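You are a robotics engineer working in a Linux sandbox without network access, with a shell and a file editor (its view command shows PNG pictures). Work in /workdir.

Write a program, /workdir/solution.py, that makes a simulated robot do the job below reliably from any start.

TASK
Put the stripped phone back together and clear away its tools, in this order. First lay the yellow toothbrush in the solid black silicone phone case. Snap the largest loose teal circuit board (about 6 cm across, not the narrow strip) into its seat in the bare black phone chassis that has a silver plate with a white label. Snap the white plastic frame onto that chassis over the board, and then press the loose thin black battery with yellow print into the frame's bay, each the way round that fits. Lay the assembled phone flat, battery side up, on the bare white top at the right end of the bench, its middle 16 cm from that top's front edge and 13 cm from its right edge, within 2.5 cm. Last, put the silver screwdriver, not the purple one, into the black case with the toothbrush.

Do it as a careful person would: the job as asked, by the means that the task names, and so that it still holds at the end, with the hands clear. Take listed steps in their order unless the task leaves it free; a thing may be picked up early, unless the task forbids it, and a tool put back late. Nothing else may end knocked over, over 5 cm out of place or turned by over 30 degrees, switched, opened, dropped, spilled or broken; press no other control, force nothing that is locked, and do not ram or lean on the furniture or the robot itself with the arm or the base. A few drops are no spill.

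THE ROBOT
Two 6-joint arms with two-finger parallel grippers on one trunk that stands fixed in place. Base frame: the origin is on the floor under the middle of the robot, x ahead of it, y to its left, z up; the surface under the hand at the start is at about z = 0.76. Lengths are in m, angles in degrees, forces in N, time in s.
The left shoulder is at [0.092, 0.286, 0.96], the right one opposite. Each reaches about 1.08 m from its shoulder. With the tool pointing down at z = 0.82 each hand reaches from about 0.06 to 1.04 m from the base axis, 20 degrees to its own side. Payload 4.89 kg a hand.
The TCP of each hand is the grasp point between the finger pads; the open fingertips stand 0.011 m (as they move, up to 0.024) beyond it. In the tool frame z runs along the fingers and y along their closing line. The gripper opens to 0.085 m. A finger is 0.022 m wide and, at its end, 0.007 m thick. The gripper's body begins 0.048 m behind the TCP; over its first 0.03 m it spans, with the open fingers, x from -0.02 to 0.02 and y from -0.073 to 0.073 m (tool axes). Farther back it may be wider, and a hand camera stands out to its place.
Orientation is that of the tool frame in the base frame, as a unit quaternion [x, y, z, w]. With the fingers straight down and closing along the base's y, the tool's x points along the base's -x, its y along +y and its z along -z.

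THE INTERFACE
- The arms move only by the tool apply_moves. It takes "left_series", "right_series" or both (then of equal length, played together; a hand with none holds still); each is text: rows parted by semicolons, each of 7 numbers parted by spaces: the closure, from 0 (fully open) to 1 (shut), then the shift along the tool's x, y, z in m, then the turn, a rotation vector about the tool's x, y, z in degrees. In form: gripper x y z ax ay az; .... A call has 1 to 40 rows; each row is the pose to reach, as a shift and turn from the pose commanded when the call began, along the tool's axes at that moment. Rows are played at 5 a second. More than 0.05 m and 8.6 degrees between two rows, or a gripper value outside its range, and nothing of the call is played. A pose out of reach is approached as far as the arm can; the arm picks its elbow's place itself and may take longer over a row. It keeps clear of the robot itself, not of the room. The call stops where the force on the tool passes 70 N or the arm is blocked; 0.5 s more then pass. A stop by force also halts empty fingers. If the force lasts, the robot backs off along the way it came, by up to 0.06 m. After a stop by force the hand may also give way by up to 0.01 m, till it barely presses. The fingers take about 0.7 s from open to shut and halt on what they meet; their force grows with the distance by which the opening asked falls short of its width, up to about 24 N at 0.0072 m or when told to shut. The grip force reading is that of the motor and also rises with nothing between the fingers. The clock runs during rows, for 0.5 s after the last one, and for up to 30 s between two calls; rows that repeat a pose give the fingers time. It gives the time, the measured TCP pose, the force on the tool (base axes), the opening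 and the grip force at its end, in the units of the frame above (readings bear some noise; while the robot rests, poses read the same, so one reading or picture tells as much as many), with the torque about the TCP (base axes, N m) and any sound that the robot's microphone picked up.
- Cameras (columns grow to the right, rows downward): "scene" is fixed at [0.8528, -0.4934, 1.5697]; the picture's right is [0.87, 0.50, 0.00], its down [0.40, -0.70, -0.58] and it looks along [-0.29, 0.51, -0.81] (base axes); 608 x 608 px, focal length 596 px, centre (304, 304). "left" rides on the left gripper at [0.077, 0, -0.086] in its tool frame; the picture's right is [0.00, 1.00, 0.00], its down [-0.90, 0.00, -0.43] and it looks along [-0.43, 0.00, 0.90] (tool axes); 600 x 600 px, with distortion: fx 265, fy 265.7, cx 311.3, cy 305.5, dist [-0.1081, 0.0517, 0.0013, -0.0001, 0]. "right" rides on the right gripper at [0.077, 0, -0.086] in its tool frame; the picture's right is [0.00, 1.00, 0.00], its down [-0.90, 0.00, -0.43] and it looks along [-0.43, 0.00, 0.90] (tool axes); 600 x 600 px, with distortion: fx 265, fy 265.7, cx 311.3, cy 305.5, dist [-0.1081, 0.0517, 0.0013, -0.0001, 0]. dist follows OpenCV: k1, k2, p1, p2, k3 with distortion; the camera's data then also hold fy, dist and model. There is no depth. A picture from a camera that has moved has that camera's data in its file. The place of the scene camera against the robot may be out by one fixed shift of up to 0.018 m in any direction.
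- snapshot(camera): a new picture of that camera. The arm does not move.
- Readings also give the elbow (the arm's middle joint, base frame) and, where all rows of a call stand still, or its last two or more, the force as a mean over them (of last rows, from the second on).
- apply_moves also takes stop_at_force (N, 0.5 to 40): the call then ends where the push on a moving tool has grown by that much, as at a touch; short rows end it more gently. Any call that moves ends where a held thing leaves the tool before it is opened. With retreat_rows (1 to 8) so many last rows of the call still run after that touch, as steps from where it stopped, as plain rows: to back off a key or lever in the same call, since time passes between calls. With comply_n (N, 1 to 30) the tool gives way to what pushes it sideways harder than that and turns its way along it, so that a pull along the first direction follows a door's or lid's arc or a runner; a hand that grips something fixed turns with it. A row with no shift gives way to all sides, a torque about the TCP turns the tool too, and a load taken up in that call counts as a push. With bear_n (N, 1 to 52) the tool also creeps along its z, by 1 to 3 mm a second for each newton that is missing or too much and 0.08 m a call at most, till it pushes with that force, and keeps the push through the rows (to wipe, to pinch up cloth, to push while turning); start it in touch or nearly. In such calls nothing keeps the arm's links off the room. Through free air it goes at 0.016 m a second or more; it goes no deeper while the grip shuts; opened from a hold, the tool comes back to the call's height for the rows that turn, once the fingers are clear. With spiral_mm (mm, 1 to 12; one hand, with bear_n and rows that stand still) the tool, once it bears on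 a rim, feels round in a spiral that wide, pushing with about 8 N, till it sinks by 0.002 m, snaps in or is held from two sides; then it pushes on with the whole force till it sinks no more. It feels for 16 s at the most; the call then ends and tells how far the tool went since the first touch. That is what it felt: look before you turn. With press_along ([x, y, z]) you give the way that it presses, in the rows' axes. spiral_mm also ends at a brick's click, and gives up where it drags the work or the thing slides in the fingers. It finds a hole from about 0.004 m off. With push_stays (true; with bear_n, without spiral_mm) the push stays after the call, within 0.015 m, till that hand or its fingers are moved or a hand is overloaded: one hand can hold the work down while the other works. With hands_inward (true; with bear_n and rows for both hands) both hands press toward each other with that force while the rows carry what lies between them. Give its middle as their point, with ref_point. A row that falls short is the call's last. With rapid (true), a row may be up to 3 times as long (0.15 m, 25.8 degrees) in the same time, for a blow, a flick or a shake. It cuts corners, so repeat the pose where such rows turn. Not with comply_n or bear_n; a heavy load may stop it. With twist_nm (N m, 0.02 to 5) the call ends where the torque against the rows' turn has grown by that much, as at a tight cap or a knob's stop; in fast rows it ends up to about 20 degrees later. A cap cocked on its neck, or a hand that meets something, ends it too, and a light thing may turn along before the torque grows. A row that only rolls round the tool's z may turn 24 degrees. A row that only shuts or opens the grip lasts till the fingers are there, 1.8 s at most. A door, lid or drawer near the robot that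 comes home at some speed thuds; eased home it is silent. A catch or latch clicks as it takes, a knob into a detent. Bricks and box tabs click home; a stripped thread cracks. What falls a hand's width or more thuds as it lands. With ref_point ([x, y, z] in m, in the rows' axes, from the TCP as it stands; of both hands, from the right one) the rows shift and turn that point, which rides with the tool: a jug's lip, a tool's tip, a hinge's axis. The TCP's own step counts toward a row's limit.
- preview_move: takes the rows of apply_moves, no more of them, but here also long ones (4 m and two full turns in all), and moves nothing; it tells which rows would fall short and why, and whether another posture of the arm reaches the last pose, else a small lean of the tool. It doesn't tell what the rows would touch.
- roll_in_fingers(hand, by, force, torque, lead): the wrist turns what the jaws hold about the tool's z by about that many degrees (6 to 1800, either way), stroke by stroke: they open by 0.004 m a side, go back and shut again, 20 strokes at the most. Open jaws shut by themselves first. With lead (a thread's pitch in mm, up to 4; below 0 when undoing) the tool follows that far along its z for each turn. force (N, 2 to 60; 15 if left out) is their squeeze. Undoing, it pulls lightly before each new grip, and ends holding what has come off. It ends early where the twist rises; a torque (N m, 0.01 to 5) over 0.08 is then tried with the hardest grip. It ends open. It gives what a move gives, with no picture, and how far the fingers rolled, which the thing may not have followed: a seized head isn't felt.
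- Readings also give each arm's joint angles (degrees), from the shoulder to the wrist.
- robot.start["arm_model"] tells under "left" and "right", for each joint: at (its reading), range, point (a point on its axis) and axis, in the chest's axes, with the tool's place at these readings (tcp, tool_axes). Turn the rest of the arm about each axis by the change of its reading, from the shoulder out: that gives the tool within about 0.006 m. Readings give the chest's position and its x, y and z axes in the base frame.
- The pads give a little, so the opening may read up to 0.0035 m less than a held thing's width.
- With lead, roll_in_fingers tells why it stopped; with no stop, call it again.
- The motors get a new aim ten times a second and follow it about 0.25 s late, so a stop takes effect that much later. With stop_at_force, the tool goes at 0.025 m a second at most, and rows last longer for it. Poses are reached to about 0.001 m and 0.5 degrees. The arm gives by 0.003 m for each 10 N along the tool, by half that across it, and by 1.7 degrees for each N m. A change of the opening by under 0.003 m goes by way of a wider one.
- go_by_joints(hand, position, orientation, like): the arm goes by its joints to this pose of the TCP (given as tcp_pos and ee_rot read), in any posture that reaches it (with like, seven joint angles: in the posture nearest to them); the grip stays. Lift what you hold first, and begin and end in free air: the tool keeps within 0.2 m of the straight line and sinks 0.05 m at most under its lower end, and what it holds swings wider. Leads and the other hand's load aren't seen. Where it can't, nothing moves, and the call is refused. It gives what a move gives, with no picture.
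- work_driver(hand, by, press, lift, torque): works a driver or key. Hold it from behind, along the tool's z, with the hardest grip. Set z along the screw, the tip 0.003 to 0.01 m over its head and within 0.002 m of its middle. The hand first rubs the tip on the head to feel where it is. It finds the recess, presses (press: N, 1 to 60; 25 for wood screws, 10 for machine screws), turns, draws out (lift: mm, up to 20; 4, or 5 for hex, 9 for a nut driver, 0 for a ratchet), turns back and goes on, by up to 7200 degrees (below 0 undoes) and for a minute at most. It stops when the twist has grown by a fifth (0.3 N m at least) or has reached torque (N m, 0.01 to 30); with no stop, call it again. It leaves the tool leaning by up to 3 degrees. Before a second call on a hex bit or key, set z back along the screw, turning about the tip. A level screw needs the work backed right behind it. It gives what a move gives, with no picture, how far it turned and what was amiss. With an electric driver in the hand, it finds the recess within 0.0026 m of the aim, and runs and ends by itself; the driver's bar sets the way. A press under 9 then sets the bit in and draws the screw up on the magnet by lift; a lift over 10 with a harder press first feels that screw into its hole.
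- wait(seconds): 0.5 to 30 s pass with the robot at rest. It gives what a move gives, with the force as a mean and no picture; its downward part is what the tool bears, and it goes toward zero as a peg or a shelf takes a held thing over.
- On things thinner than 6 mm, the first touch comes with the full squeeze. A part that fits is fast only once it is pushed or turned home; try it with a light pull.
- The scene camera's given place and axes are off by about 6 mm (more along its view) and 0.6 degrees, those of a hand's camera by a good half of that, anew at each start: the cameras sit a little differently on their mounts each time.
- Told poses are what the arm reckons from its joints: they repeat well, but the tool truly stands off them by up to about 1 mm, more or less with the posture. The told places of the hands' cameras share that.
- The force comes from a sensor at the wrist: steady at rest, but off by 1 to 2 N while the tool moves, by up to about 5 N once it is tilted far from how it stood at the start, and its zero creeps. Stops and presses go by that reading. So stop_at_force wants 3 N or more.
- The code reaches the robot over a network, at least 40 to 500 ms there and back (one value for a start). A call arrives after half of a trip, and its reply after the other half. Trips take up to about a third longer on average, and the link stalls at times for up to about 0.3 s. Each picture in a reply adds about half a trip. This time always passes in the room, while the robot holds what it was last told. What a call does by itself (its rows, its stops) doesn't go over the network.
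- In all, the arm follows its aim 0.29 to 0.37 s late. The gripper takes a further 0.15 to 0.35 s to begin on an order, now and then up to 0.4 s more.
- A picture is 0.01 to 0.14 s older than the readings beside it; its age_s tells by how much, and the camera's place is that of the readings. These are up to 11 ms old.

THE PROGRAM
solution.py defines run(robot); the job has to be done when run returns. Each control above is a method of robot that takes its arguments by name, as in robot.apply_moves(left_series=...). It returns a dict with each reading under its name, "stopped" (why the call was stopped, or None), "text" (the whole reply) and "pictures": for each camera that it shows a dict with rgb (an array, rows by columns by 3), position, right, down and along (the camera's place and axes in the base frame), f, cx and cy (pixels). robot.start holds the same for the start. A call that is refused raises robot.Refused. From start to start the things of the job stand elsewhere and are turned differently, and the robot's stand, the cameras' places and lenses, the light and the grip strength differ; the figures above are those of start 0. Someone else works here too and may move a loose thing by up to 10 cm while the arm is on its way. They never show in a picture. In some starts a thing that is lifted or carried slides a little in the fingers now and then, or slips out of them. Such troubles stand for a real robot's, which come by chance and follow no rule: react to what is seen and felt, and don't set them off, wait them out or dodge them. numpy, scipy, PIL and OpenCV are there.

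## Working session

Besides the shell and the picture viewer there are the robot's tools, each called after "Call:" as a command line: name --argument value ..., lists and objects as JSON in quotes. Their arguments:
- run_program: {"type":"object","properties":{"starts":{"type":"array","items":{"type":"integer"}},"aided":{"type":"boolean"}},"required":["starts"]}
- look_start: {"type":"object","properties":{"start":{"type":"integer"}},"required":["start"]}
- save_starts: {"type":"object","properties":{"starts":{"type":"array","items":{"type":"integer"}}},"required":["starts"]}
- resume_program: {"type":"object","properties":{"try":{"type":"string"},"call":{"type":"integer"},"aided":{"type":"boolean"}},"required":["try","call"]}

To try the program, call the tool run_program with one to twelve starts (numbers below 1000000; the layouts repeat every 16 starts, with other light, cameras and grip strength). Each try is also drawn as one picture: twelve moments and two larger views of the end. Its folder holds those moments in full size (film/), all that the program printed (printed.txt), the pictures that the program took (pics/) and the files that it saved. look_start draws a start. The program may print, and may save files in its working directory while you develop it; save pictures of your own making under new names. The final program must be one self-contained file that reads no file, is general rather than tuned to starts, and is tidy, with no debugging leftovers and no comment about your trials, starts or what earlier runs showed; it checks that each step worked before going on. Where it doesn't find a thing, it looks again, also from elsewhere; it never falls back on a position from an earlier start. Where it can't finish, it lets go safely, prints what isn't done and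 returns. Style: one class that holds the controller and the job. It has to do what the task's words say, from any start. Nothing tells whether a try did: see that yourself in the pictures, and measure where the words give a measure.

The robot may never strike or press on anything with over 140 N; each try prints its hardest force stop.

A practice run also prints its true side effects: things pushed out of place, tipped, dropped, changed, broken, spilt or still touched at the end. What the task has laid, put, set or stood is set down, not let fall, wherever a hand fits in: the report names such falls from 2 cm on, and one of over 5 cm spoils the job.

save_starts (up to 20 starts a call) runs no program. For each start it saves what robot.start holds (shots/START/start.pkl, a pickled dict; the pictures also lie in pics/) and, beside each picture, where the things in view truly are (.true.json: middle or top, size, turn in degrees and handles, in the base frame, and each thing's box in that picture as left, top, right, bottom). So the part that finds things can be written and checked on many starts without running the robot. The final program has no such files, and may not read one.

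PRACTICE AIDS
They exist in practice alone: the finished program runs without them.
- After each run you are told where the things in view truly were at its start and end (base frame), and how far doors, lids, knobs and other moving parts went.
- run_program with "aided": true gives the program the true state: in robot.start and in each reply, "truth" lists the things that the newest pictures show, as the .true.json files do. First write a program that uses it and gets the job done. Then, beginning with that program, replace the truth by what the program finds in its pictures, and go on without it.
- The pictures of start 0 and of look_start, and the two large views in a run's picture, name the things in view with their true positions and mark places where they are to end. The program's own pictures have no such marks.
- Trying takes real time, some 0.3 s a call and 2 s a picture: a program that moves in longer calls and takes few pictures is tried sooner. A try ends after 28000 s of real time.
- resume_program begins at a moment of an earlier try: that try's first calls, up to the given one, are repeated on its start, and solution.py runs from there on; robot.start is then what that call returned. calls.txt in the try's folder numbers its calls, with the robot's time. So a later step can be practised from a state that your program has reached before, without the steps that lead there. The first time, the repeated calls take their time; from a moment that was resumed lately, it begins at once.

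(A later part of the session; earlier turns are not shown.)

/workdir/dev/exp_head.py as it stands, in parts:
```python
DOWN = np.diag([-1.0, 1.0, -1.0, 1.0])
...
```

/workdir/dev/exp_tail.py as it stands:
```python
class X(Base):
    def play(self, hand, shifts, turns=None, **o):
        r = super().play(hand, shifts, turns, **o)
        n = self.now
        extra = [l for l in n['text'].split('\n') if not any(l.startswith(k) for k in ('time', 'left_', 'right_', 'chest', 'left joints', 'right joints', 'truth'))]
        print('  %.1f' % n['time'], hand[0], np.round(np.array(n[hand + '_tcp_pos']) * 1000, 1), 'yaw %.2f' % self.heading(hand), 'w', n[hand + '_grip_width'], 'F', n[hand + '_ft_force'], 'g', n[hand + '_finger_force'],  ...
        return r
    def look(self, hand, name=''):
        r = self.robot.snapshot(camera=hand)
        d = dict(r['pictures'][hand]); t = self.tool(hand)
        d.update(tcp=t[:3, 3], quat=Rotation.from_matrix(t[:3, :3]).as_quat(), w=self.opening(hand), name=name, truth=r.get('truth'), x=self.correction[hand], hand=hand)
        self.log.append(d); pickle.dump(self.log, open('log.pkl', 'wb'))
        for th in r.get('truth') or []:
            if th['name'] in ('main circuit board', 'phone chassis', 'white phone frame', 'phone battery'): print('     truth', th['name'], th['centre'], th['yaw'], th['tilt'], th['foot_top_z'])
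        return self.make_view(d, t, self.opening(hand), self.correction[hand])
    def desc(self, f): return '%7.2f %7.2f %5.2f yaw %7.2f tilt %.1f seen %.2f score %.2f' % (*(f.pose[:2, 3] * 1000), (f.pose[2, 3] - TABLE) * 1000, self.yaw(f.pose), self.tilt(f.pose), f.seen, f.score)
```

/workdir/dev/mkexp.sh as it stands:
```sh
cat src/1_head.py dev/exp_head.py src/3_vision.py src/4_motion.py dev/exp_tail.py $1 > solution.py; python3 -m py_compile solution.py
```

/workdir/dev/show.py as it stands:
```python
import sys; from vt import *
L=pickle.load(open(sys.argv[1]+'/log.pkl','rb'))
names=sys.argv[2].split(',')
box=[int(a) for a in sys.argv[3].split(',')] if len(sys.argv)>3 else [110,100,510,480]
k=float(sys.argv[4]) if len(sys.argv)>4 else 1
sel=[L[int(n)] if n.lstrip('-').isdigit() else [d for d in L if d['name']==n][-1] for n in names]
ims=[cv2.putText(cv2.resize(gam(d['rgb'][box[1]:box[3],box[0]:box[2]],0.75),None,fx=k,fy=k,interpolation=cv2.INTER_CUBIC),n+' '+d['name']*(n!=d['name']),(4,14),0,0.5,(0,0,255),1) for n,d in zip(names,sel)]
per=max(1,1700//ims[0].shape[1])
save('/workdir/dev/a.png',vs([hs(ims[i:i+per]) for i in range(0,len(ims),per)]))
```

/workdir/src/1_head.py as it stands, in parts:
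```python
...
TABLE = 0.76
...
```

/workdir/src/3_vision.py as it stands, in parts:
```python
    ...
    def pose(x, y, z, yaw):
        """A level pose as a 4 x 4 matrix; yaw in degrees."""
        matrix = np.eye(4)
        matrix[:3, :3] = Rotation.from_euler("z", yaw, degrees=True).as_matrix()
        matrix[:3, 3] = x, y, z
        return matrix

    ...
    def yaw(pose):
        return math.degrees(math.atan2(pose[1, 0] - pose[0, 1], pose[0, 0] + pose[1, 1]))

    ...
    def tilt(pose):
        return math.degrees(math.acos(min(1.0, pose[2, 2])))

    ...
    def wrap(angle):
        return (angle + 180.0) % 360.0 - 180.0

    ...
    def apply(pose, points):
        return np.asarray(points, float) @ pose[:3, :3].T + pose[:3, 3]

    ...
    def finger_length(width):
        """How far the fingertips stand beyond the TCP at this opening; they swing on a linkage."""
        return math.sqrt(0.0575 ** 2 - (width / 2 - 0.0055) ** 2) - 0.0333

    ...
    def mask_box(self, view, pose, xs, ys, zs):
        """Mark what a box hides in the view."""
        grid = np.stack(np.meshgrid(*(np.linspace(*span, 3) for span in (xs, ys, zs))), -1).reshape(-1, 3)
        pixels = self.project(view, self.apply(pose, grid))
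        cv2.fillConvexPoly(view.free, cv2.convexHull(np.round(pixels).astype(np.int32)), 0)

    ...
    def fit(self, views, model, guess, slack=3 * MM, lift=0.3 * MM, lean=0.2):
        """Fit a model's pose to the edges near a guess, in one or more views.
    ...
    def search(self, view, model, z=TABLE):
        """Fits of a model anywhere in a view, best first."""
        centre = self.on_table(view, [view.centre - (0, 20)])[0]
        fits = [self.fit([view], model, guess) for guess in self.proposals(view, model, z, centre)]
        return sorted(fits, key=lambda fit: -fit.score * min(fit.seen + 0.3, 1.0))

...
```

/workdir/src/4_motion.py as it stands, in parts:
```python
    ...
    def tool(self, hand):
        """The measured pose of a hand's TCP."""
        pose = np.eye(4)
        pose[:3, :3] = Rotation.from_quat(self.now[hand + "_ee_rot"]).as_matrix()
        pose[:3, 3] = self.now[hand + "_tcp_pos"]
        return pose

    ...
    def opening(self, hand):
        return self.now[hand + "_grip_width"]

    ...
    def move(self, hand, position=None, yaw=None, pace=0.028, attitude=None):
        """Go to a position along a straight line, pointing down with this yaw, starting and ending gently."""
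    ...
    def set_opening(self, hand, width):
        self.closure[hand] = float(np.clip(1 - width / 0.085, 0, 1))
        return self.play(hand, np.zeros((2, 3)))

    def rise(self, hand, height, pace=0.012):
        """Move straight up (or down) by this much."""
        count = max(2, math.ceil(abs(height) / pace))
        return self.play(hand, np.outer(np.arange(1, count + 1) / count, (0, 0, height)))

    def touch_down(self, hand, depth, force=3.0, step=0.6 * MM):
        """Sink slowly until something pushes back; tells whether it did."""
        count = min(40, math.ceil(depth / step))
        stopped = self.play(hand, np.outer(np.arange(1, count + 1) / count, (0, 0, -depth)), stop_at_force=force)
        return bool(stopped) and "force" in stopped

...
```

Call:
run_program --starts '[0]' --aided true

```text
start 0: the program ran to its end; ended at 190 s after 88 calls; force stops 0; side effects: none; picture: runs/005_start0/film.png
truly, at the start (base frame, m): toothbrush middle [0.577, 0.11, 0.768], turned 57.0 degrees; black silicone case top [0.757, -0.036, 0.764], turned 140.0 degrees; phone chassis middle [0.763, 0.16, 0.763], turned -91.0 degrees; white side top top [0.66, -0.185, 0.76], turned -90.0 degrees; silver screwdriver middle [0.697, 0.006, 0.765], turned -63.0 degrees; spray button middle [0.809, -0.197, 0.963], slid to -0.0 (shut 0.0, open 0.005); white spray head middle [0.809, -0.197, 0.857], turned -90.0 degrees; small charging plug middle [0.677, -0.034, 0.763], turned 123.0 degrees; clear spray bottle middle [0.809, -0.197, 0.85], turned -90.0 degrees; large phone battery middle [0.682, 0.471, 0.783], turned -94.0 degrees; opened smartphone middle [0.693, 0.468, 0.782], turned -94.0 degrees; white tablet middle [0.69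, 0.475, 0.773], turned -95.0 degrees; black silicone case middle [0.757, -0.036, 0.768], turned 140.0 degrees; black tablet middle [0.703, 0.465, 0.764], turned -93.0 degrees; white phone frame middle [0.6, 0.29, 0.764], turned -90.0 degrees; silver screwdriver swivel cap middle [0.747, 0.037, 0.766], turned to -0.0 degrees (shut 0.0, open 360.0)
truly, at the end (base frame, m): toothbrush middle [0.577, 0.11, 0.768], turned 57.0 degrees; black silicone case top [0.757, -0.036, 0.764], turned 140.0 degrees; phone chassis middle [0.763, 0.16, 0.763], turned -91.0 degrees; white side top top [0.66, -0.185, 0.76], turned -90.0 degrees; silver screwdriver middle [0.697, 0.006, 0.765], turned -63.0 degrees; main circuit board middle [0.639, 0.119, 0.761], turned -92.0 degrees; charging port board middle [0.709, 0.083, 0.761], turned -112.0 degrees; small antenna board middle [0.755, 0.055, 0.761], turned -20.0 degrees; side power key middle [0.63, 0.255, 0.763], slid to -0.0 (shut 0.0, open 0.0); silver screwdriver swivel cap middle [0.747, 0.037, 0.766], turned to -0.0 degrees (shut 0.0, open 360.0); metal shield clip middle [0.793, 0.114, 0.761], turned -75.0 degrees; small charging plug middle [0.677, -0.034, 0.763], turned 123.0 degrees; white phone frame middle [0.6, 0.29, 0.764], turned -90.0 degrees; camera lens cover middle [0.832, 0.109, 0.762], turned -54.0 degrees; black silicone case middle [0.757, -0.036, 0.768], turned 140.0 degrees; phone battery middle [0.79, 0.29, 0.762], turned -90.0 degrees
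truly, parts that move: spray button slides from 0 (shut) to 5 (open) mm: -0 at the start, -0 to -0 on the way, -0 at the end; silver screwdriver swivel cap turns from 0 (shut) to 360 (open) degrees: -0 at the start, -0 to -0 on the way, -0 at the end; sensor flex strip turns from 0 (shut) to 80 (open) degrees: 0 at the start, 0 to 0 on the way, 0 at the end; black flex cable turns from 0 (shut) to 80 (open) degrees: -1.8 at the start, -1.8 to -1.8 on the way, -1.8 at the end; side power key slides from 0 (shut) to 0 (open) mm: -0 at the start, -0 to -0 on the way, -0 at the end
.0 0 [0.76, 0.765]
board  638.95  123.93  0.07 yaw  -93.22 tilt 0.1 seen 1.00 score 0.80
=== width 0.05
  165.0 l [642.3 126.7 802.4] yaw -2.86 w 0.0616 F [0.7, 0.2, 0.1] g 0.0  
  166.8 l [642.9 123.9 799.8] yaw -3.44 w 0.0616 F [0.5, 0.4, 0.3] g 0.1  
  168.5 l [642.9 123.7 784.1] yaw -2.86 w 0.0616 F [0.2, 0.4, 0.4] g 0.1  
  172.2 l [642.7 123.7 778.1] yaw -2.86 w 0.0616 F [0.8, 0.5, 1.2] g 0.0 {'stop_at_force': 3.0} ["stopped in row 14 (left hand): the force on the tool changed by as much as was asked; the commanded pose now lies on the row's line, as far along as the tool go"]
True tip at -0.00023487193748039648
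  174.4 l [642.8 123.8 779.6] yaw -2.86 w 0.0572 F [0.3, 1.4, 3.0] g 18.0  
     truth phone chassis [0.763, 0.16, 0.763] -91.0 0 [0.76, 0.766]
     truth main circuit board [0.639, 0.124, 0.761] -93.0 0 [0.76, 0.762]
     truth white phone frame [0.6, 0.29, 0.764] -90.0 0 [0.76, 0.768]
board  638.74  123.27  0.19 yaw  -92.89 tilt 0.1 seen 0.81 score 0.76
  177.0 l [643.2 124.  790.2] yaw -2.86 w 0.0572 F [0.8, 0.3, 0.2] g 18.6  
     truth phone chassis [0.763, 0.16, 0.763] -91.0 0 [0.76, 0.766]
     truth main circuit board [0.639, 0.124, 0.772] -93.0 0 [0.77, 0.773]
     truth white phone frame [0.6, 0.29, 0.764] -90.0 0 [0.76, 0.768]
     truth phone battery [0.79, 0.29, 0.762] -90.0 0 [0.76, 0.765]
held  638.89  123.51 10.79 yaw  -93.28 tilt 1.8 seen 0.80 score 0.79
[ 4.28 -0.71 19.41] [ 4.03 -0.7  19.41]
     truth phone chassis [0.763, 0.16, 0.763] -91.0 0 [0.76, 0.766]
     truth main circuit board [0.639, 0.119, 0.761] -92.0 0 [0.76, 0.762]
     truth white phone frame [0.6, 0.29, 0.764] -90.0 0 [0.76, 0.768]
     truth phone battery [0.79, 0.29, 0.762] -90.0 0 [0.76, 0.765]
held  637.64  121.78 12.02 yaw  -93.25 tilt 2.1 seen 0.72 score 0.21
  185.5 l [643.2 124.  790.2] yaw -2.86 w 0.0505 F [1.2, 0.5, -0.1] g 0.0 {'stop_at_force': 3.0} ['stopped in row 1 (left hand): the held thing left the tool; the commanded pose is now the measured one']
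  187.3 l [643.2 124.  790.2] yaw -2.86 w 0.0624 F [0.7, 0.4, -0.2] g 0.1  
  188.9 l [643.3 123.8 810.3] yaw -2.86 w 0.0624 F [0.2, 0.0, 0.2] g 0.0  
     truth phone chassis [0.763, 0.16, 0.763] -91.0 0 [0.76, 0.766]
     truth main circuit board [0.639, 0.119, 0.761] -92.0 0 [0.76, 0.762]
     truth white phone frame [0.6, 0.29, 0.764] -90.0 0 [0.76, 0.768]
     truth phone battery [0.79, 0.29, 0.762] -90.0 0 [0.76, 0.765]
board  639.02  118.62  0.04 yaw  -92.54 tilt 0.0 seen 1.00 score 0.81
```

```bash
cd /workdir; grep -v "^     truth" runs/005_start0/printed.txt | cut -c1-120 | grep -v "w 0.06[12]"
```

```text
  4.0 r [ 420.7 -499.9 1030. ] yaw -0.11 w 0.0853 F [0.1, 0.4, -0.4] g 0.1  
  8.1 l [695.3 130.8 850.1] yaw 0.00 w 0.0853 F [0.6, 0.3, 0.2] g 0.0  
  9.8 l [696.4 131.6 805.2] yaw 0.00 w 0.0853 F [-0.3, 0.2, 0.1] g 0.1  
board  640.12  130.66  0.01 yaw  -91.21 tilt 0.0 seen 1.00 score 0.83
=== width 0.0565
True tip at -0.0002369516981711728
  23.1 l [643.8 130.5 779.4] yaw -1.49 w 0.0567 F [0.1, 0.1, 2.5] g 2.2  
board  639.90  130.30  0.12 yaw  -91.65 tilt 0.1 seen 0.81 score 0.77
  25.7 l [643.7 130.6 790.1] yaw -1.49 w 0.0567 F [0.0, 0.0, 0.1] g 2.2  
held  639.26  130.23 11.16 yaw  -92.06 tilt 1.6 seen 0.80 score 0.79
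[ 4.43 -0.49 18.94] [ 3.89 -0.3  19.28]
held  639.28  130.22 11.13 yaw  -92.16 tilt 1.7 seen 0.80 score 0.78
  38.7 l [643.7 130.6 779.4] yaw -1.49 w 0.0567 F [0.0, -0.2, 1.0] g 2.6 {'stop_at_force': 3.0} ["stopped in row 22 (lef
board  639.56  130.16  0.03 yaw  -91.81 tilt 0.0 seen 1.00 score 0.75
=== width 0.0555
True tip at 8.837509843040436e-05
  54.1 l [644.  129.8 779.4] yaw -1.95 w 0.0567 F [-0.1, 0.4, 2.7] g 2.3  
board  639.58  128.98  0.16 yaw  -92.20 tilt 0.1 seen 0.80 score 0.77
  56.6 l [643.8 129.7 790. ] yaw -1.95 w 0.0567 F [0.0, -0.1, -0.2] g 1.9  
held  638.86  129.19 11.15 yaw  -92.54 tilt 2.1 seen 0.79 score 0.86
[ 4.88 -0.68 18.86] [ 4.39 -0.97 19.24]
held  638.89  129.18 11.12 yaw  -92.62 tilt 2.2 seen 0.79 score 0.85
  69.5 l [643.8 129.5 779.3] yaw -1.95 w 0.0567 F [0.4, 0.0, 1.0] g 2.0 {'stop_at_force': 3.0} ["stopped in row 22 (left
board  639.27  129.04  0.04 yaw  -92.37 tilt 0.0 seen 1.00 score 0.75
=== width 0.0545
True tip at -0.0002116249015695626
  85.5 l [643.5 128.6 779.5] yaw -2.52 w 0.0567 F [-0.2, 0.5, 3.0] g 7.1  
board  638.98  128.28  0.16 yaw  -92.59 tilt 0.1 seen 0.81 score 0.76
  88.2 l [643.4 128.7 790.2] yaw -2.52 w 0.0567 F [0.3, 0.0, -0.2] g 7.5  
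held  638.42  128.23 10.94 yaw  -93.01 tilt 2.3 seen 0.80 score 0.83
[ 4.96 -0.69 19.26] [ 4.5  -0.52 19.34]
held  638.40  128.24 11.02 yaw  -93.04 tilt 2.2 seen 0.80 score 0.80
  100.9 l [643.5 128.4 779.5] yaw -2.52 w 0.0567 F [0.2, 0.2, 1.1] g 7.4 {'stop_at_force': 3.0} ["stopped in row 22 (lef
board  638.79  128.10  0.05 yaw  -92.75 tilt 0.1 seen 1.00 score 0.75
=== width 0.0535
True tip at -1.1280436176930309e-05
  116.4 l [642.7 127.9 779.4] yaw -2.52 w 0.0567 F [-0.3, 0.3, 3.4] g 9.1  
board  638.60  127.50  0.14 yaw  -92.46 tilt 0.1 seen 0.81 score 0.74
  119.0 l [643.  128.1 789.5] yaw -2.52 w 0.0567 F [0.3, 0.2, 0.0] g 9.7  
held  638.74  127.69 10.53 yaw  -93.03 tilt 2.0 seen 0.80 score 0.76
[ 4.23 -0.6  18.97] [ 4.08 -0.58 19.26]
held  638.79  127.69 10.35 yaw  -93.10 tilt 2.1 seen 0.80 score 0.75
  131.7 l [643.3 128.  779.5] yaw -2.52 w 0.0567 F [0.6, 0.4, 0.8] g 9.5 {'stop_at_force': 3.0} ["stopped in row 22 (lef
board  639.08  127.38  0.03 yaw  -92.87 tilt 0.0 seen 1.00 score 0.73
=== width 0.052
True tip at -0.0001369516981711838
  147.3 l [642.7 126.8 779.7] yaw -2.86 w 0.0572 F [-0.7, 0.1, 3.4] g 13.5  
board  638.55  126.28  0.11 yaw  -93.19 tilt 0.1 seen 0.81 score 0.74
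  149.6 l [642.5 126.9 783.1] yaw -2.86 w 0.0505 F [0.6, 0.3, -0.1] g 0.0  ['stopped in row 4 (left hand): the held thin
held  638.00  124.16  0.74 yaw  -93.67 tilt 1.1 seen 0.73 score 0.76
[ 4.35 -2.96 22.36] [ 4.12 -0.76 19.59]
held  638.04  124.16  0.63 yaw  -93.67 tilt 1.0 seen 0.75 score 0.76
  159.0 l [642.8 126.7 782.5] yaw -2.86 w 0.0529 F [0.5, 0.2, 0.6] g 0.4 {'stop_at_force': 3.0} ["stopped in row 5 (left
board  638.95  123.93  0.07 yaw  -93.22 tilt 0.1 seen 1.00 score 0.80
=== width 0.05
True tip at -0.00023487193748039648
  174.4 l [642.8 123.8 779.6] yaw -2.86 w 0.0572 F [0.3, 1.4, 3.0] g 18.0  
board  638.74  123.27  0.19 yaw  -92.89 tilt 0.1 seen 0.81 score 0.76
  177.0 l [643.2 124.  790.2] yaw -2.86 w 0.0572 F [0.8, 0.3, 0.2] g 18.6  
held  638.89  123.51 10.79 yaw  -93.28 tilt 1.8 seen 0.80 score 0.79
[ 4.28 -0.71 19.41] [ 4.03 -0.7  19.41]
held  637.64  121.78 12.02 yaw  -93.25 tilt 2.1 seen 0.72 score 0.21
  185.5 l [643.2 124.  790.2] yaw -2.86 w 0.0505 F [1.2, 0.5, -0.1] g 0.0 {'stop_at_force': 3.0} ['stopped in row 1 (lef
board  639.02  118.62  0.04 yaw  -92.54 tilt 0.0 seen 1.00 score 0.81
```

```bash
cd /workdir
cat > dev/e_common.py <<'E'
def rel(b, c, f): return '%s yaw %.2f tilt %.1f' % (np.round((np.linalg.inv(c.pose) @ f.pose)[:3, 3] * 1000, 2), b.wrap(b.yaw(f.pose) - b.yaw(c.pose)), b.tilt(f.pose))
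def see(b, h, name, xy, tag):
    b.move(h, [xy[0] + 0.055, xy[1], 0.81], 0)
    v = b.look(h, tag); f = b.search(v, b.M[name])[0]; print(tag, b.desc(f)); return v, f
def grab(b, h, name, f, gy, wo, wc, up):
    spot = b.apply(f.pose, (0, gy, 0)); yaw = b.yaw(f.pose) + 90
    b.set_opening(h, wo)
    goal = np.r_[spot[:2], TABLE + b.finger_length(wo) + 0.008]
    b.move(h, np.r_[goal[:2], 0.81], yaw)
    b.move(h, goal, yaw)
    print(b.touch_down(h, 0.014), 'tip at', b.tool(h)[2, 3] - b.finger_length(b.opening(h)) - TABLE)
    if up: b.rise(h, up)
    b.set_opening(h, wc)
    v = b.look(h, name + '_gripped'); f = b.fit([v], b.M[name], f.pose); print('gripped', b.desc(f))
    hold = np.linalg.inv(b.tool(h)) @ f.pose
    b.rise(h, 0.025, 0.005)
    v = b.look(h, name + '_held'); f = b.fit([v], b.M[name], b.tool(h) @ hold, lift=0.0005, lean=0.5); print('held', b.desc(f))
    return np.linalg.inv(b.tool(h)) @ f.pose
def over(b, h, name, hold, base, bname, v1, seat, size):
    T = base.pose @ seat @ np.linalg.inv(hold)
    b.move(h, np.r_[T[:2, 3], b.tool(h)[2, 3]], b.yaw(T @ DOWN), pace=0.015)
    for k in range(2):
        T = base.pose @ seat @ np.linalg.inv(hold)
        b.move(h, T[:3, 3], b.yaw(T @ DOWN), pace=0.01)
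        v = b.look(h, name + '_over%d' % k); f = b.fit([v], b.M[name], b.tool(h) @ hold, lift=0.0005, lean=0.5); print('part', b.desc(f))
        hold = np.linalg.inv(b.tool(h)) @ f.pose
        if size: b.mask_box(v, f.pose, (-size[0], size[0]), (-size[1], size[1]), (0, size[2]))
        print('base hover only', b.desc(b.fit([v], b.M[bname], base.pose)))
        c2 = b.fit([v1, v], b.M[bname], base.pose); print('base both', b.desc(c2)); print('rel', rel(b, c2, f))
    print(b.touch_down(h, 0.012), 'tip at', b.tool(h)[2, 3] - b.finger_length(b.opening(h)) - TABLE, 'part at', (b.tool(h) @ hold)[2, 3] - TABLE)
    v = b.look(h, name + '_down'); f = b.fit([v], b.M[name], b.tool(h) @ hold, lift=0.001, lean=1); print('down', b.desc(f), rel(b, base, f))
def check(b, h, name, base, bname, seat, tag):
    b.set_opening(h, 0.085)
    p = (base.pose @ seat)[:2, 3]
    b.move(h, [p[0] + 0.055, p[1], 0.81], 0)
    v = b.look(h, tag); f = b.fit([v], b.M[name], base.pose @ seat, lift=0.003, lean=3); print(tag, b.desc(f))
    c2 = b.fit([v], b.M[bname], base.pose); print('base', b.desc(c2), 'rel', rel(b, c2, f))
    return v, f
def press(b, h, spot, top, n=8, step=0.002, w=0.0, yaw=0):
    b.set_opening(h, w)
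    b.move(h, np.r_[spot[:2], 0.81], yaw)
    b.move(h, np.r_[spot[:2], TABLE + b.finger_length(w) + top + 0.005], yaw)
    print(b.touch_down(h, 0.012), 'tip at', b.tool(h)[2, 3] - b.finger_length(b.opening(h)) - TABLE)
    for k in range(n):
        b.play(h, np.array([[0, 0, -step / 2], [0, 0, -step], [0, 0, -step]]))
    b.rise(h, 0.022 + n * step, 0.005)
E
cat dev/e_common.py > dev/e1.py; cat >> dev/e1.py <<'E'
def run(robot):
    b = X(robot); h = 'left'; M = b.M
    b.move('right', [0.42, -0.5, 1.03], 0)
    b.move(h, [0.763 + 0.055, 0.16, 0.85], 0)
    v1, ch = see(b, h, 'chassis', (0.763, 0.16), 'chassis')
    v, f = see(b, h, 'board', (0.641, 0.131), 'board')
    hold = grab(b, h, 'board', f, 0.004, 0.062, 0.055, 0)
    over(b, h, 'board', hold, ch, 'chassis', v1, b.pose(0, 0.0355, 0.009, 0), (0.03, 0.029, 0.003))
    b.set_opening(h, 0.062); b.rise(h, 0.025, 0.005)
    v, f = check(b, h, 'board', ch, 'chassis', b.pose(0, 0.0355, 0.0035, 0), 'board_laid')
    press(b, h, b.apply(f.pose, (-0.004, 0.004, 0)), 0.007)
    v1, f = check(b, h, 'board', ch, 'chassis', b.pose(0, 0.0355, 0.0035, 0), 'board_pressed')
    print('=== frame')
    v, f = see(b, h, 'frame', (0.6, 0.29), 'frame')
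    hold = grab(b, h, 'frame', f, 0.0, 0.078, 0.064, 0.003)
    over(b, h, 'frame', hold, ch, 'chassis', v1, b.pose(0, 0, 0.009, 0), None)
    b.set_opening(h, 0.078); b.rise(h, 0.03, 0.005)
    v, f = check(b, h, 'frame', ch, 'chassis', b.pose(0, 0, 0.001, 0), 'frame_laid')
    press(b, h, b.apply(f.pose, (-0.012, 0.02, 0)), 0.009)
    v1, fr = check(b, h, 'frame', ch, 'chassis', b.pose(0, 0, 0.001, 0), 'frame_pressed')
    print('=== battery')
    v, f = see(b, h, 'battery', (0.79, 0.29), 'battery')
    hold = grab(b, h, 'battery', f, 0.0, 0.056, 0.045, 0.003)
    over(b, h, 'battery', hold, fr, 'frame', v1, b.pose(-0.002, -0.0214, 0.010, 0), (0.025, 0.028, 0.005))
    b.set_opening(h, 0.054); b.rise(h, 0.03, 0.005)
    v, f = check(b, h, 'battery', fr, 'frame', b.pose(-0.002, -0.0214, 0.002, 0), 'battery_laid')
    press(b, h, b.apply(f.pose, (0, 0, 0)), 0.01)
    v, f = check(b, h, 'battery', fr, 'frame', b.pose(-0.002, -0.0214, 0.002, 0), 'battery_pressed')
E
sed -i 's/^        for th in r.get(.truth.) or \[\]:/        for th in (r.get("truth") or []) if any(k in name for k in ("laid", "pressed", "down", "T")) else []:/' dev/exp_tail.py; sed -i 's/\[e\[:160\] for e in extra\]/[e[:70] if e.startswith("stopped") else e[:200] for e in extra]/' dev/exp_tail.py; sh dev/mkexp.sh dev/e1.py
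```

```text
(no output)
```

Call:
run_program --starts '[0]' --aided true

```text
start 0: the program ran to its end; ended at 235 s after 120 calls; force stops 0; side effects: none; picture: runs/006_start0/film.png
truly, at the start (base frame, m): toothbrush middle [0.577, 0.11, 0.768], turned 57.0 degrees; black silicone case top [0.757, -0.036, 0.764], turned 140.0 degrees; phone chassis middle [0.763, 0.16, 0.763], turned -91.0 degrees; white side top top [0.66, -0.185, 0.76], turned -90.0 degrees; silver screwdriver middle [0.697, 0.006, 0.765], turned -63.0 degrees; spray button middle [0.809, -0.197, 0.963], slid to -0.0 (shut 0.0, open 0.005); white spray head middle [0.809, -0.197, 0.857], turned -90.0 degrees; small charging plug middle [0.677, -0.034, 0.763], turned 123.0 degrees; clear spray bottle middle [0.809, -0.197, 0.85], turned -90.0 degrees; large phone battery middle [0.682, 0.471, 0.783], turned -94.0 degrees; opened smartphone middle [0.693, 0.468, 0.782], turned -94.0 degrees; white tablet middle [0.69, 0.475, 0.773], turned -95.0 degrees; black silicone case middle [0.757, -0.036, 0.768], turned 140.0 degrees; black tablet middle [0.703, 0.465, 0.764], turned -93.0 degrees; white phone frame middle [0.6, 0.29, 0.764], turned -90.0 degrees; silver screwdriver swivel cap middle [0.747, 0.037, 0.766], turned to -0.0 degrees (shut 0.0, open 360.0)
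truly, at the end (base frame, m): toothbrush middle [0.577, 0.11, 0.768], turned 57.0 degrees; black silicone case top [0.757, -0.036, 0.764], turned 140.0 degrees; phone chassis middle [0.767, 0.159, 0.763], turned -90.0 degrees; white side top top [0.66, -0.185, 0.76], turned -90.0 degrees; silver screwdriver middle [0.697, 0.006, 0.765], turned -63.0 degrees; main circuit board middle [0.803, 0.159, 0.765], turned -90.0 degrees; white phone frame middle [0.767, 0.159, 0.765], turned -90.0 degrees; phone battery middle [0.745, 0.161, 0.766], turned -90.0 degrees; metal shield clip middle [0.793, 0.114, 0.761], turned -75.0 degrees; camera lens cover middle [0.833, 0.108, 0.762], turned -56.0 degrees; touch glass middle [0.882, 0.173, 0.762], turned -11.0 degrees; black flex cable middle [0.893, 0.157, 0.785], turned to -1.9 degrees (shut 0.0, open 80.0); yellowed clear case middle [0.885, 0.203, 0.765], turned -8.0 degrees; black flex cable middle [0.911, 0.147, 0.785], turned to -0.4 degrees (shut 0.0, open 80.0); small antenna board middle [0.755, 0.055, 0.761], turned -20.0 degrees; white charging cable middle [0.881, 0.079, 0.766]
truly, parts that move: spray button slides from 0 (shut) to 5 (open) mm: -0 at the start, -0 to -0 on the way, -0 at the end; silver screwdriver swivel cap turns from 0 (shut) to 360 (open) degrees: -0 at the start, -0 to -0 on the way, -0 at the end; sensor flex strip turns from 0 (shut) to 80 (open) degrees: 0 at the start, 0 to 0 on the way, 0 at the end; black flex cable turns from 0 (shut) to 80 (open) degrees: -1.8 at the start, -1.8 to -1.8 on the way, -1.8 at the end; black flex cable turns from 0 (shut) to 80 (open) degrees: -0.4 at the start, -0.4 to -0.4 on the way, -0.4 at the end; black flex cable turns from 0 (shut) to 80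 (open) degrees: 0.2 at the start, 0.2 to 0.2 on the way, 0.2 at the end; sensor flex strip turns from 0 (shut) to 80 (open) degrees: 0 at the start, 0 to 0 on the way, 0 at the end; home key flex turns from 0 (shut) to 80 (open) degrees: 0 at the start, 0 to 0 on the way, 0 at the end
96.4 l [742.6 161.4 789. ] yaw 0.23 w 0.0543 F [0.3, 0.4, 0.4] g 0.0  
  198.8 l [742.8 161.5 818.9] yaw 0.23 w 0.0543 F [0.8, 0.6, 0.0] g 0.0  
  200.7 l [742.8 161.5 818.8] yaw 0.23 w 0.0853 F [0.7, 0.3, 0.3] g 0.2  
  202.6 l [797.7 161.3 810.3] yaw 0.23 w 0.0853 F [0.6, 0.5, 0.6] g 0.1  
     truth phone chassis [0.765, 0.159, 0.763] -90.0 0 [0.76, 0.766]
     truth main circuit board [0.801, 0.159, 0.765] -90.0 0 [0.763, 0.766]
     truth white phone frame [0.765, 0.159, 0.765] -90.0 0 [0.762, 0.769]
     truth phone battery [0.744, 0.162, 0.766] -90.0 0 [0.763, 0.768]
battery_laid  743.01  161.47  9.23 yaw  -89.41 tilt 5.7 seen 1.00 score 0.72
base  764.01  158.91  2.41 yaw  -90.36 tilt 0.2 seen 1.00 score 0.93 rel [ -2.44 -21.02   6.82] yaw 0.95 tilt 5.7
  205.6 l [797.7 161.2 809.8] yaw 0.23 w 0.0 F [0.3, 0.4, 0.2] g 18.6  
  207.3 l [742.7 161.4 810.4] yaw -0.34 w 0.0 F [0.7, 0.2, 0.2] g 18.8  
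  209.0 l [743.2 161.8 798.9] yaw 0.23 w 0.0 F [0.6, 0.4, -0.1] g 18.7  
  213.3 l [743.  161.6 792.2] yaw 0.23 w 0.0 F [0.2, 0.5, 1.2] g 18.5 {'stop_at_force': 3.0} ['heard: snap', 'stopped in row 16 (left hand): the force on the tool changed by as muc']
True tip at 0.008263647914983241
  215.1 l [743.1 161.7 792.1] yaw 0.23 w 0.0 F [-0.6, 1.0, 4.8] g 13.7  
  216.9 l [743.3 161.7 792.1] yaw 0.23 w 0.0 F [-1.7, 1.3, 8.7] g 14.1  
  218.5 l [743.7 161.6 792.1] yaw 0.23 w 0.0 F [-2.5, 1.4, 12.9] g 13.7  
  220.3 l [743.9 161.4 792.1] yaw 0.34 w 0.0 F [-1.9, 2.7, 16.5] g 14.0  
  222.1 l [744.1 161.3 792. ] yaw 0.34 w 0.0 F [-1.2, 1.2, 20.5] g 13.9  
  223.9 l [744.2 161.2 791.9] yaw 0.34 w 0.0 F [-2.1, 1.5, 24.6] g 13.8  
  225.8 l [744.5 161.1 791.8] yaw 0.34 w 0.0 F [-3.0, 1.6, 28.2] g 14.5  
  227.5 l [744.8 161.2 791.8] yaw 0.34 w 0.0 F [-4.1, 1.9, 32.4] g 14.6  
  230.3 l [743.3 161.8 814.2] yaw 0.23 w 0.0 F [0.5, 0.6, 0.0] g 18.8  
  232.6 l [743.4 161.7 814.3] yaw 0.23 w 0.0853 F [0.5, 0.2, 0.0] g 0.0  
  234.4 l [796.7 160.8 809.4] yaw 0.23 w 0.0853 F [0.0, 0.4, -0.3] g 0.1  
     truth phone chassis [0.767, 0.159, 0.763] -90.0 0 [0.76, 0.766]
     truth main circuit board [0.803, 0.159, 0.765] -90.0 0 [0.763, 0.766]
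     truth white phone frame [0.767, 0.159, 0.765] -90.0 0 [0.762, 0.769]
     truth phone battery [0.745, 0.161, 0.766] -90.0 0 [0.763, 0.768]
battery_pressed  743.14  160.73 11.33 yaw  -90.53 tilt 3.5 seen 1.00 score 0.63
base  765.69  158.72  2.56 yaw  -90.36 tilt 0.2 seen 1.00 score 0.94 rel [ -1.9  -22.57   8.77] yaw -0.17 tilt 3.5
```

```bash
cd /workdir; cut -c1-170 runs/006_start0/printed.txt | grep -Ev "^  [0-9.]+ [lr] .* F \[-?[01]\.[0-9], -?[01]\.[0-9], -?[01]\.[0-9]\] g [0-9.]+ *$" | sed 's/{.stop_at_force.: 3.0}.*//'
```

```text
chassis  762.30  159.71 -0.22 yaw  -90.69 tilt 0.1 seen 1.00 score 0.83
board  640.02  130.67 -0.00 yaw  -91.19 tilt 0.0 seen 1.00 score 0.84
  25.8 l [644.  129.9 778.2] yaw -1.15 w 0.0624 F [0.1, 0.2, 0.8] g 0.2 
True tip at 6.304830182879417e-05
  28.4 l [644.2 130.1 779.5] yaw -1.15 w 0.0567 F [0.0, 0.2, 2.7] g 5.0  
gripped  639.92  129.52  0.13 yaw  -91.20 tilt 0.1 seen 0.81 score 0.75
held  640.51  129.81 23.87 yaw  -91.29 tilt 0.4 seen 0.80 score 0.75
part  798.05  159.85  8.77 yaw  -90.91 tilt 0.8 seen 0.80 score 0.74
base hover only  762.62  159.97 -0.20 yaw  -90.44 tilt 0.0 seen 0.62 score 0.87
base both  762.51  159.79 -0.35 yaw  -90.70 tilt 0.1 seen 0.62 score 0.86
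rel [-0.49 35.52  9.19] yaw -0.21 tilt 0.8
part  797.48  158.29  8.87 yaw  -90.98 tilt 0.6 seen 0.80 score 0.75
base hover only  762.69  159.82 -0.24 yaw  -90.47 tilt 0.0 seen 0.62 score 0.88
base both  762.56  159.74 -0.38 yaw  -90.65 tilt 0.1 seen 0.62 score 0.84
rel [ 1.05 34.91  9.32] yaw -0.32 tilt 0.6
  43.8 l [802.3 158.8 784.7] yaw -0.57 w 0.0567 F [0.8, 0.3, 1.4] g 5.0 
True tip at 0.0052351679619843106 part at 0.005873835487360868
     truth phone chassis [0.763, 0.16, 0.763] -91.0 0 [0.76, 0.766]
     truth main circuit board [0.798, 0.159, 0.767] -91.0 0 [0.765, 0.768]
down  797.77  158.31  5.64 yaw  -90.93 tilt 0.7 seen 0.80 score 0.68 [ 0.98 35.48  5.9 ] yaw -0.24 tilt 0.7
     truth phone chassis [0.763, 0.16, 0.763] -91.0 0 [0.76, 0.766]
     truth main circuit board [0.798, 0.159, 0.765] -91.0 0 [0.763, 0.766]
board_laid  798.14  158.03  2.48 yaw  -90.55 tilt 1.1 seen 1.00 score 0.72
base  762.39  159.61 -0.21 yaw  -90.71 tilt 0.1 seen 0.91 score 0.74 rel [ 1.13 35.76  2.75] yaw 0.16 tilt 1.1
  63.6 l [802.4 162.  789.5] yaw -0.34 w 0.0 F [0.6, 0.6, 1.2] g 14.6 
True tip at 0.005563647914983205
  65.3 l [802.4 162.  789.4] yaw -0.34 w 0.0 F [-0.4, 0.8, 4.5] g 14.1  
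  67.0 l [802.6 161.9 789.3] yaw -0.34 w 0.0 F [-1.5, 0.6, 8.1] g 13.8  
  68.8 l [802.9 161.7 789.2] yaw -0.34 w 0.0 F [-2.8, 0.9, 12.0] g 14.4  
  70.5 l [803.2 161.7 789.1] yaw -0.46 w 0.0 F [-2.3, -0.6, 15.6] g 14.0  
  72.2 l [803.4 161.7 789.1] yaw -0.34 w 0.0 F [-1.3, 0.4, 19.0] g 14.8  
  74.0 l [803.4 161.8 789. ] yaw -0.34 w 0.0 F [-1.8, 0.5, 20.7] g 13.8  
  75.7 l [803.7 161.7 788.9] yaw -0.34 w 0.0 F [-3.0, 1.1, 24.7] g 14.1  
  77.4 l [804.3 161.7 788.8] yaw -0.34 w 0.0 F [-3.7, 0.9, 28.5] g 13.9  
     truth phone chassis [0.763, 0.159, 0.763] -91.0 0 [0.76, 0.766]
     truth main circuit board [0.799, 0.159, 0.765] -91.0 0 [0.763, 0.766]
board_pressed  799.16  157.70  2.58 yaw  -90.66 tilt 1.1 seen 1.00 score 0.72
base  763.11  158.98 -0.34 yaw  -90.74 tilt 0.1 seen 0.91 score 0.74 rel [ 0.81 36.06  2.99] yaw 0.08 tilt 1.1
=== frame
frame  599.23  289.51  0.71 yaw  -90.05 tilt 0.0 seen 1.00 score 0.95
  100.0 l [599.  289.5 773.4] yaw 0.11 w 0.0783 F [0.3, 0.5, 1.2] g 0.2 
True tip at 7.460455931762588e-05
gripped  598.63  289.48  0.88 yaw  -90.02 tilt 0.0 seen 0.77 score 0.95
held  598.36  289.27 25.63 yaw  -90.04 tilt 0.1 seen 0.76 score 0.95
part  762.40  160.49  8.71 yaw  -90.97 tilt 0.4 seen 0.77 score 0.95
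base hover only  763.40  159.15 -0.27 yaw  -90.73 tilt 0.1 seen 0.92 score 0.58
base both  763.20  159.04 -0.14 yaw  -90.78 tilt 0.2 seen 0.92 score 0.56
rel [-1.44 -0.84  8.85] yaw -0.19 tilt 0.4
part  762.08  159.42  8.72 yaw  -90.45 tilt 0.3 seen 0.77 score 0.96
base hover only  763.30  159.40 -0.06 yaw  -90.66 tilt 0.1 seen 0.94 score 0.51
base both  763.22  159.08 -0.11 yaw  -90.83 tilt 0.2 seen 0.95 score 0.49
rel [-0.33 -1.18  8.83] yaw 0.38 tilt 0.3
  120.0 l [762.6 159.2 778.4] yaw -0.34 w 0.0691 F [0.9, 0.0, -0.5] g 13.8 
True tip at 0.002077953488393902 part at 0.002815127460653599
     truth phone chassis [0.764, 0.159, 0.764] -91.0 0 [0.76, 0.767]
     truth white phone frame [0.764, 0.159, 0.766] -90.0 0 [0.762, 0.77]
     truth main circuit board [0.8, 0.159, 0.765] -91.0 0 [0.764, 0.766]
down  762.04  159.43  2.77 yaw  -90.48 tilt 0.3 seen 0.77 score 0.93 [ 0.29 -0.25  2.99] yaw 0.21 tilt 0.3
     truth phone chassis [0.764, 0.159, 0.763] -91.0 0 [0.76, 0.766]
     truth main circuit board [0.8, 0.159, 0.765] -91.0 0 [0.763, 0.766]
     truth white phone frame [0.764, 0.159, 0.765] -90.0 0 [0.762, 0.769]
frame_laid  762.89  159.12  2.43 yaw  -90.39 tilt 0.1 seen 1.00 score 0.93
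base  763.61  159.53 -0.33 yaw  -90.62 tilt 0.1 seen 1.00 score 0.46 rel [ 0.42 -0.73  2.76] yaw 0.23 tilt 0.1
  139.3 l [782.5 171.1 791.7] yaw 0.23 w 0.0 F [0.5, 0.7, 1.2] g 16.3 
True tip at 0.007763647914983185
  141.0 l [782.6 171.1 791.6] yaw 0.23 w 0.0 F [-0.5, 0.6, 4.5] g 14.0  
  142.7 l [782.7 171.  791.5] yaw 0.23 w 0.0 F [-1.6, 1.0, 8.7] g 14.0  
  144.5 l [783.  171.  791.4] yaw 0.11 w 0.0 F [-2.4, 1.1, 12.2] g 14.1  
  146.3 l [783.5 170.7 791.3] yaw 0.11 w 0.0 F [-3.6, 0.9, 16.1] g 14.3  
  148.0 l [783.7 170.7 791.2] yaw 0.11 w 0.0 F [-1.1, 0.6, 19.7] g 14.3  
  149.8 l [783.8 170.7 791.2] yaw 0.11 w 0.0 F [-2.0, 0.6, 23.5] g 14.3  
  151.5 l [784.2 170.6 791.1] yaw 0.11 w 0.0 F [-3.2, 0.9, 27.5] g 14.1  
  153.2 l [784.6 170.6 791.1] yaw 0.11 w 0.0 F [-4.4, 1.2, 31.2] g 13.9  
     truth phone chassis [0.765, 0.159, 0.763] -91.0 0 [0.76, 0.766]
     truth main circuit board [0.801, 0.159, 0.765] -91.0 0 [0.763, 0.766]
     truth white phone frame [0.765, 0.159, 0.765] -90.0 0 [0.762, 0.769]
frame_pressed  763.86  159.03  2.33 yaw  -90.44 tilt 0.2 seen 1.00 score 0.92
base  764.75  159.48 -0.33 yaw  -90.58 tilt 0.1 seen 1.00 score 0.45 rel [ 0.46 -0.89  2.66] yaw 0.14 tilt 0.2
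=== battery
battery  789.12  289.72  0.23 yaw  -90.46 tilt 0.0 seen 1.00 score 0.70
  174.5 l [788.8 289.3 779.6] yaw -0.23 w 0.0559 F [0.6, 0.7, 1.2] g 0.2 
True tip at -3.625884023161774e-05
gripped  788.73  289.03  0.31 yaw  -90.25 tilt 0.1 seen 0.81 score 0.83
held  789.10  289.88 25.51 yaw  -90.20 tilt 0.5 seen 0.81 score 0.79
part  742.54  160.27 12.41 yaw  -91.12 tilt 0.9 seen 0.80 score 0.57
base hover only  763.58  159.10  2.40 yaw  -90.39 tilt 0.2 seen 0.42 score 0.89
base both  763.80  159.05  2.32 yaw  -90.43 tilt 0.2 seen 0.42 score 0.91
rel [ -1.11 -21.24  10.14] yaw -0.69 tilt 0.9
part  743.05  161.30 12.17 yaw  -90.06 tilt 1.2 seen 0.80 score 0.59
base hover only  763.56  158.77  2.45 yaw  -90.39 tilt 0.2 seen 0.42 score 0.89
base both  763.80  158.98  2.27 yaw  -90.43 tilt 0.3 seen 0.42 score 0.84
rel [ -2.2  -20.75   9.94] yaw 0.37 tilt 1.2
  193.8 l [742.6 161.4 789. ] yaw 0.23 w 0.0491 F [0.8, 0.5, 1.5] g 12.0 
True tip at 0.008047373335478003 part at 0.0072735131282604115
     truth phone chassis [0.765, 0.159, 0.763] -91.0 0 [0.76, 0.766]
     truth phone battery [0.744, 0.162, 0.769] -90.0 1 [0.766, 0.772]
     truth white phone frame [0.765, 0.159, 0.765] -90.0 0 [0.762, 0.769]
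     truth main circuit board [0.801, 0.159, 0.765] -91.0 0 [0.763, 0.766]
down  742.87  160.56  7.24 yaw  -89.20 tilt 1.5 seen 0.80 score 0.60 [ -1.38 -21.     4.93] yaw 1.24 tilt 1.5
     truth phone chassis [0.765, 0.159, 0.763] -90.0 0 [0.76, 0.766]
     truth main circuit board [0.801, 0.159, 0.765] -90.0 0 [0.763, 0.766]
     truth white phone frame [0.765, 0.159, 0.765] -90.0 0 [0.762, 0.769]
     truth phone battery [0.744, 0.162, 0.766] -90.0 0 [0.763, 0.768]
battery_laid  743.01  161.47  9.23 yaw  -89.41 tilt 5.7 seen 1.00 score 0.72
base  764.01  158.91  2.41 yaw  -90.36 tilt 0.2 seen 1.00 score 0.93 rel [ -2.44 -21.02   6.82] yaw 0.95 tilt 5.7
  213.3 l [743.  161.6 792.2] yaw 0.23 w 0.0 F [0.2, 0.5, 1.2] g 18.5 
True tip at 0.008263647914983241
  215.1 l [743.1 161.7 792.1] yaw 0.23 w 0.0 F [-0.6, 1.0, 4.8] g 13.7  
  216.9 l [743.3 161.7 792.1] yaw 0.23 w 0.0 F [-1.7, 1.3, 8.7] g 14.1  
  218.5 l [743.7 161.6 792.1] yaw 0.23 w 0.0 F [-2.5, 1.4, 12.9] g 13.7  
  220.3 l [743.9 161.4 792.1] yaw 0.34 w 0.0 F [-1.9, 2.7, 16.5] g 14.0  
  222.1 l [744.1 161.3 792. ] yaw 0.34 w 0.0 F [-1.2, 1.2, 20.5] g 13.9  
  223.9 l [744.2 161.2 791.9] yaw 0.34 w 0.0 F [-2.1, 1.5, 24.6] g 13.8  
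  225.8 l [744.5 161.1 791.8] yaw 0.34 w 0.0 F [-3.0, 1.6, 28.2] g 14.5  
  227.5 l [744.8 161.2 791.8] yaw 0.34 w 0.0 F [-4.1, 1.9, 32.4] g 14.6  
     truth phone chassis [0.767, 0.159, 0.763] -90.0 0 [0.76, 0.766]
     truth main circuit board [0.803, 0.159, 0.765] -90.0 0 [0.763, 0.766]
     truth white phone frame [0.767, 0.159, 0.765] -90.0 0 [0.762, 0.769]
     truth phone battery [0.745, 0.161, 0.766] -90.0 0 [0.763, 0.768]
battery_pressed  743.14  160.73 11.33 yaw  -90.53 tilt 3.5 seen 1.00 score 0.63
base  765.69  158.72  2.56 yaw  -90.36 tilt 0.2 seen 1.00 score 0.94 rel [ -1.9  -22.57   8.77] yaw -0.17 tilt 3.5
```

```bash
cd /workdir; grep -n "heard" runs/006_start0/printed.txt | cut -c1-220; rm -f dev/a.png; python3 dev/show.py runs/006_start0 board_pressed,frame_over1,frame_pressed,battery_over1,battery_laid,battery_pressed 170,60,450,440 2
```

```text
43:  63.6 l [802.4 162.  789.5] yaw -0.34 w 0.0 F [0.6, 0.6, 1.2] g 14.6 {'stop_at_force': 3.0} ['heard: snap', 'stopped in row 16 (left hand): the force on the tool changed by as muc']
84:  120.0 l [762.6 159.2 778.4] yaw -0.34 w 0.0691 F [0.9, 0.0, -0.5] g 13.8 {'stop_at_force': 3.0} ['heard: snap', 'stopped in row 14 (left hand): the force on the tool changed by as muc']
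164:  213.3 l [743.  161.6 792.2] yaw 0.23 w 0.0 F [0.2, 0.5, 1.2] g 18.5 {'stop_at_force': 3.0} ['heard: snap', 'stopped in row 16 (left hand): the force on the tool changed by as muc']
```

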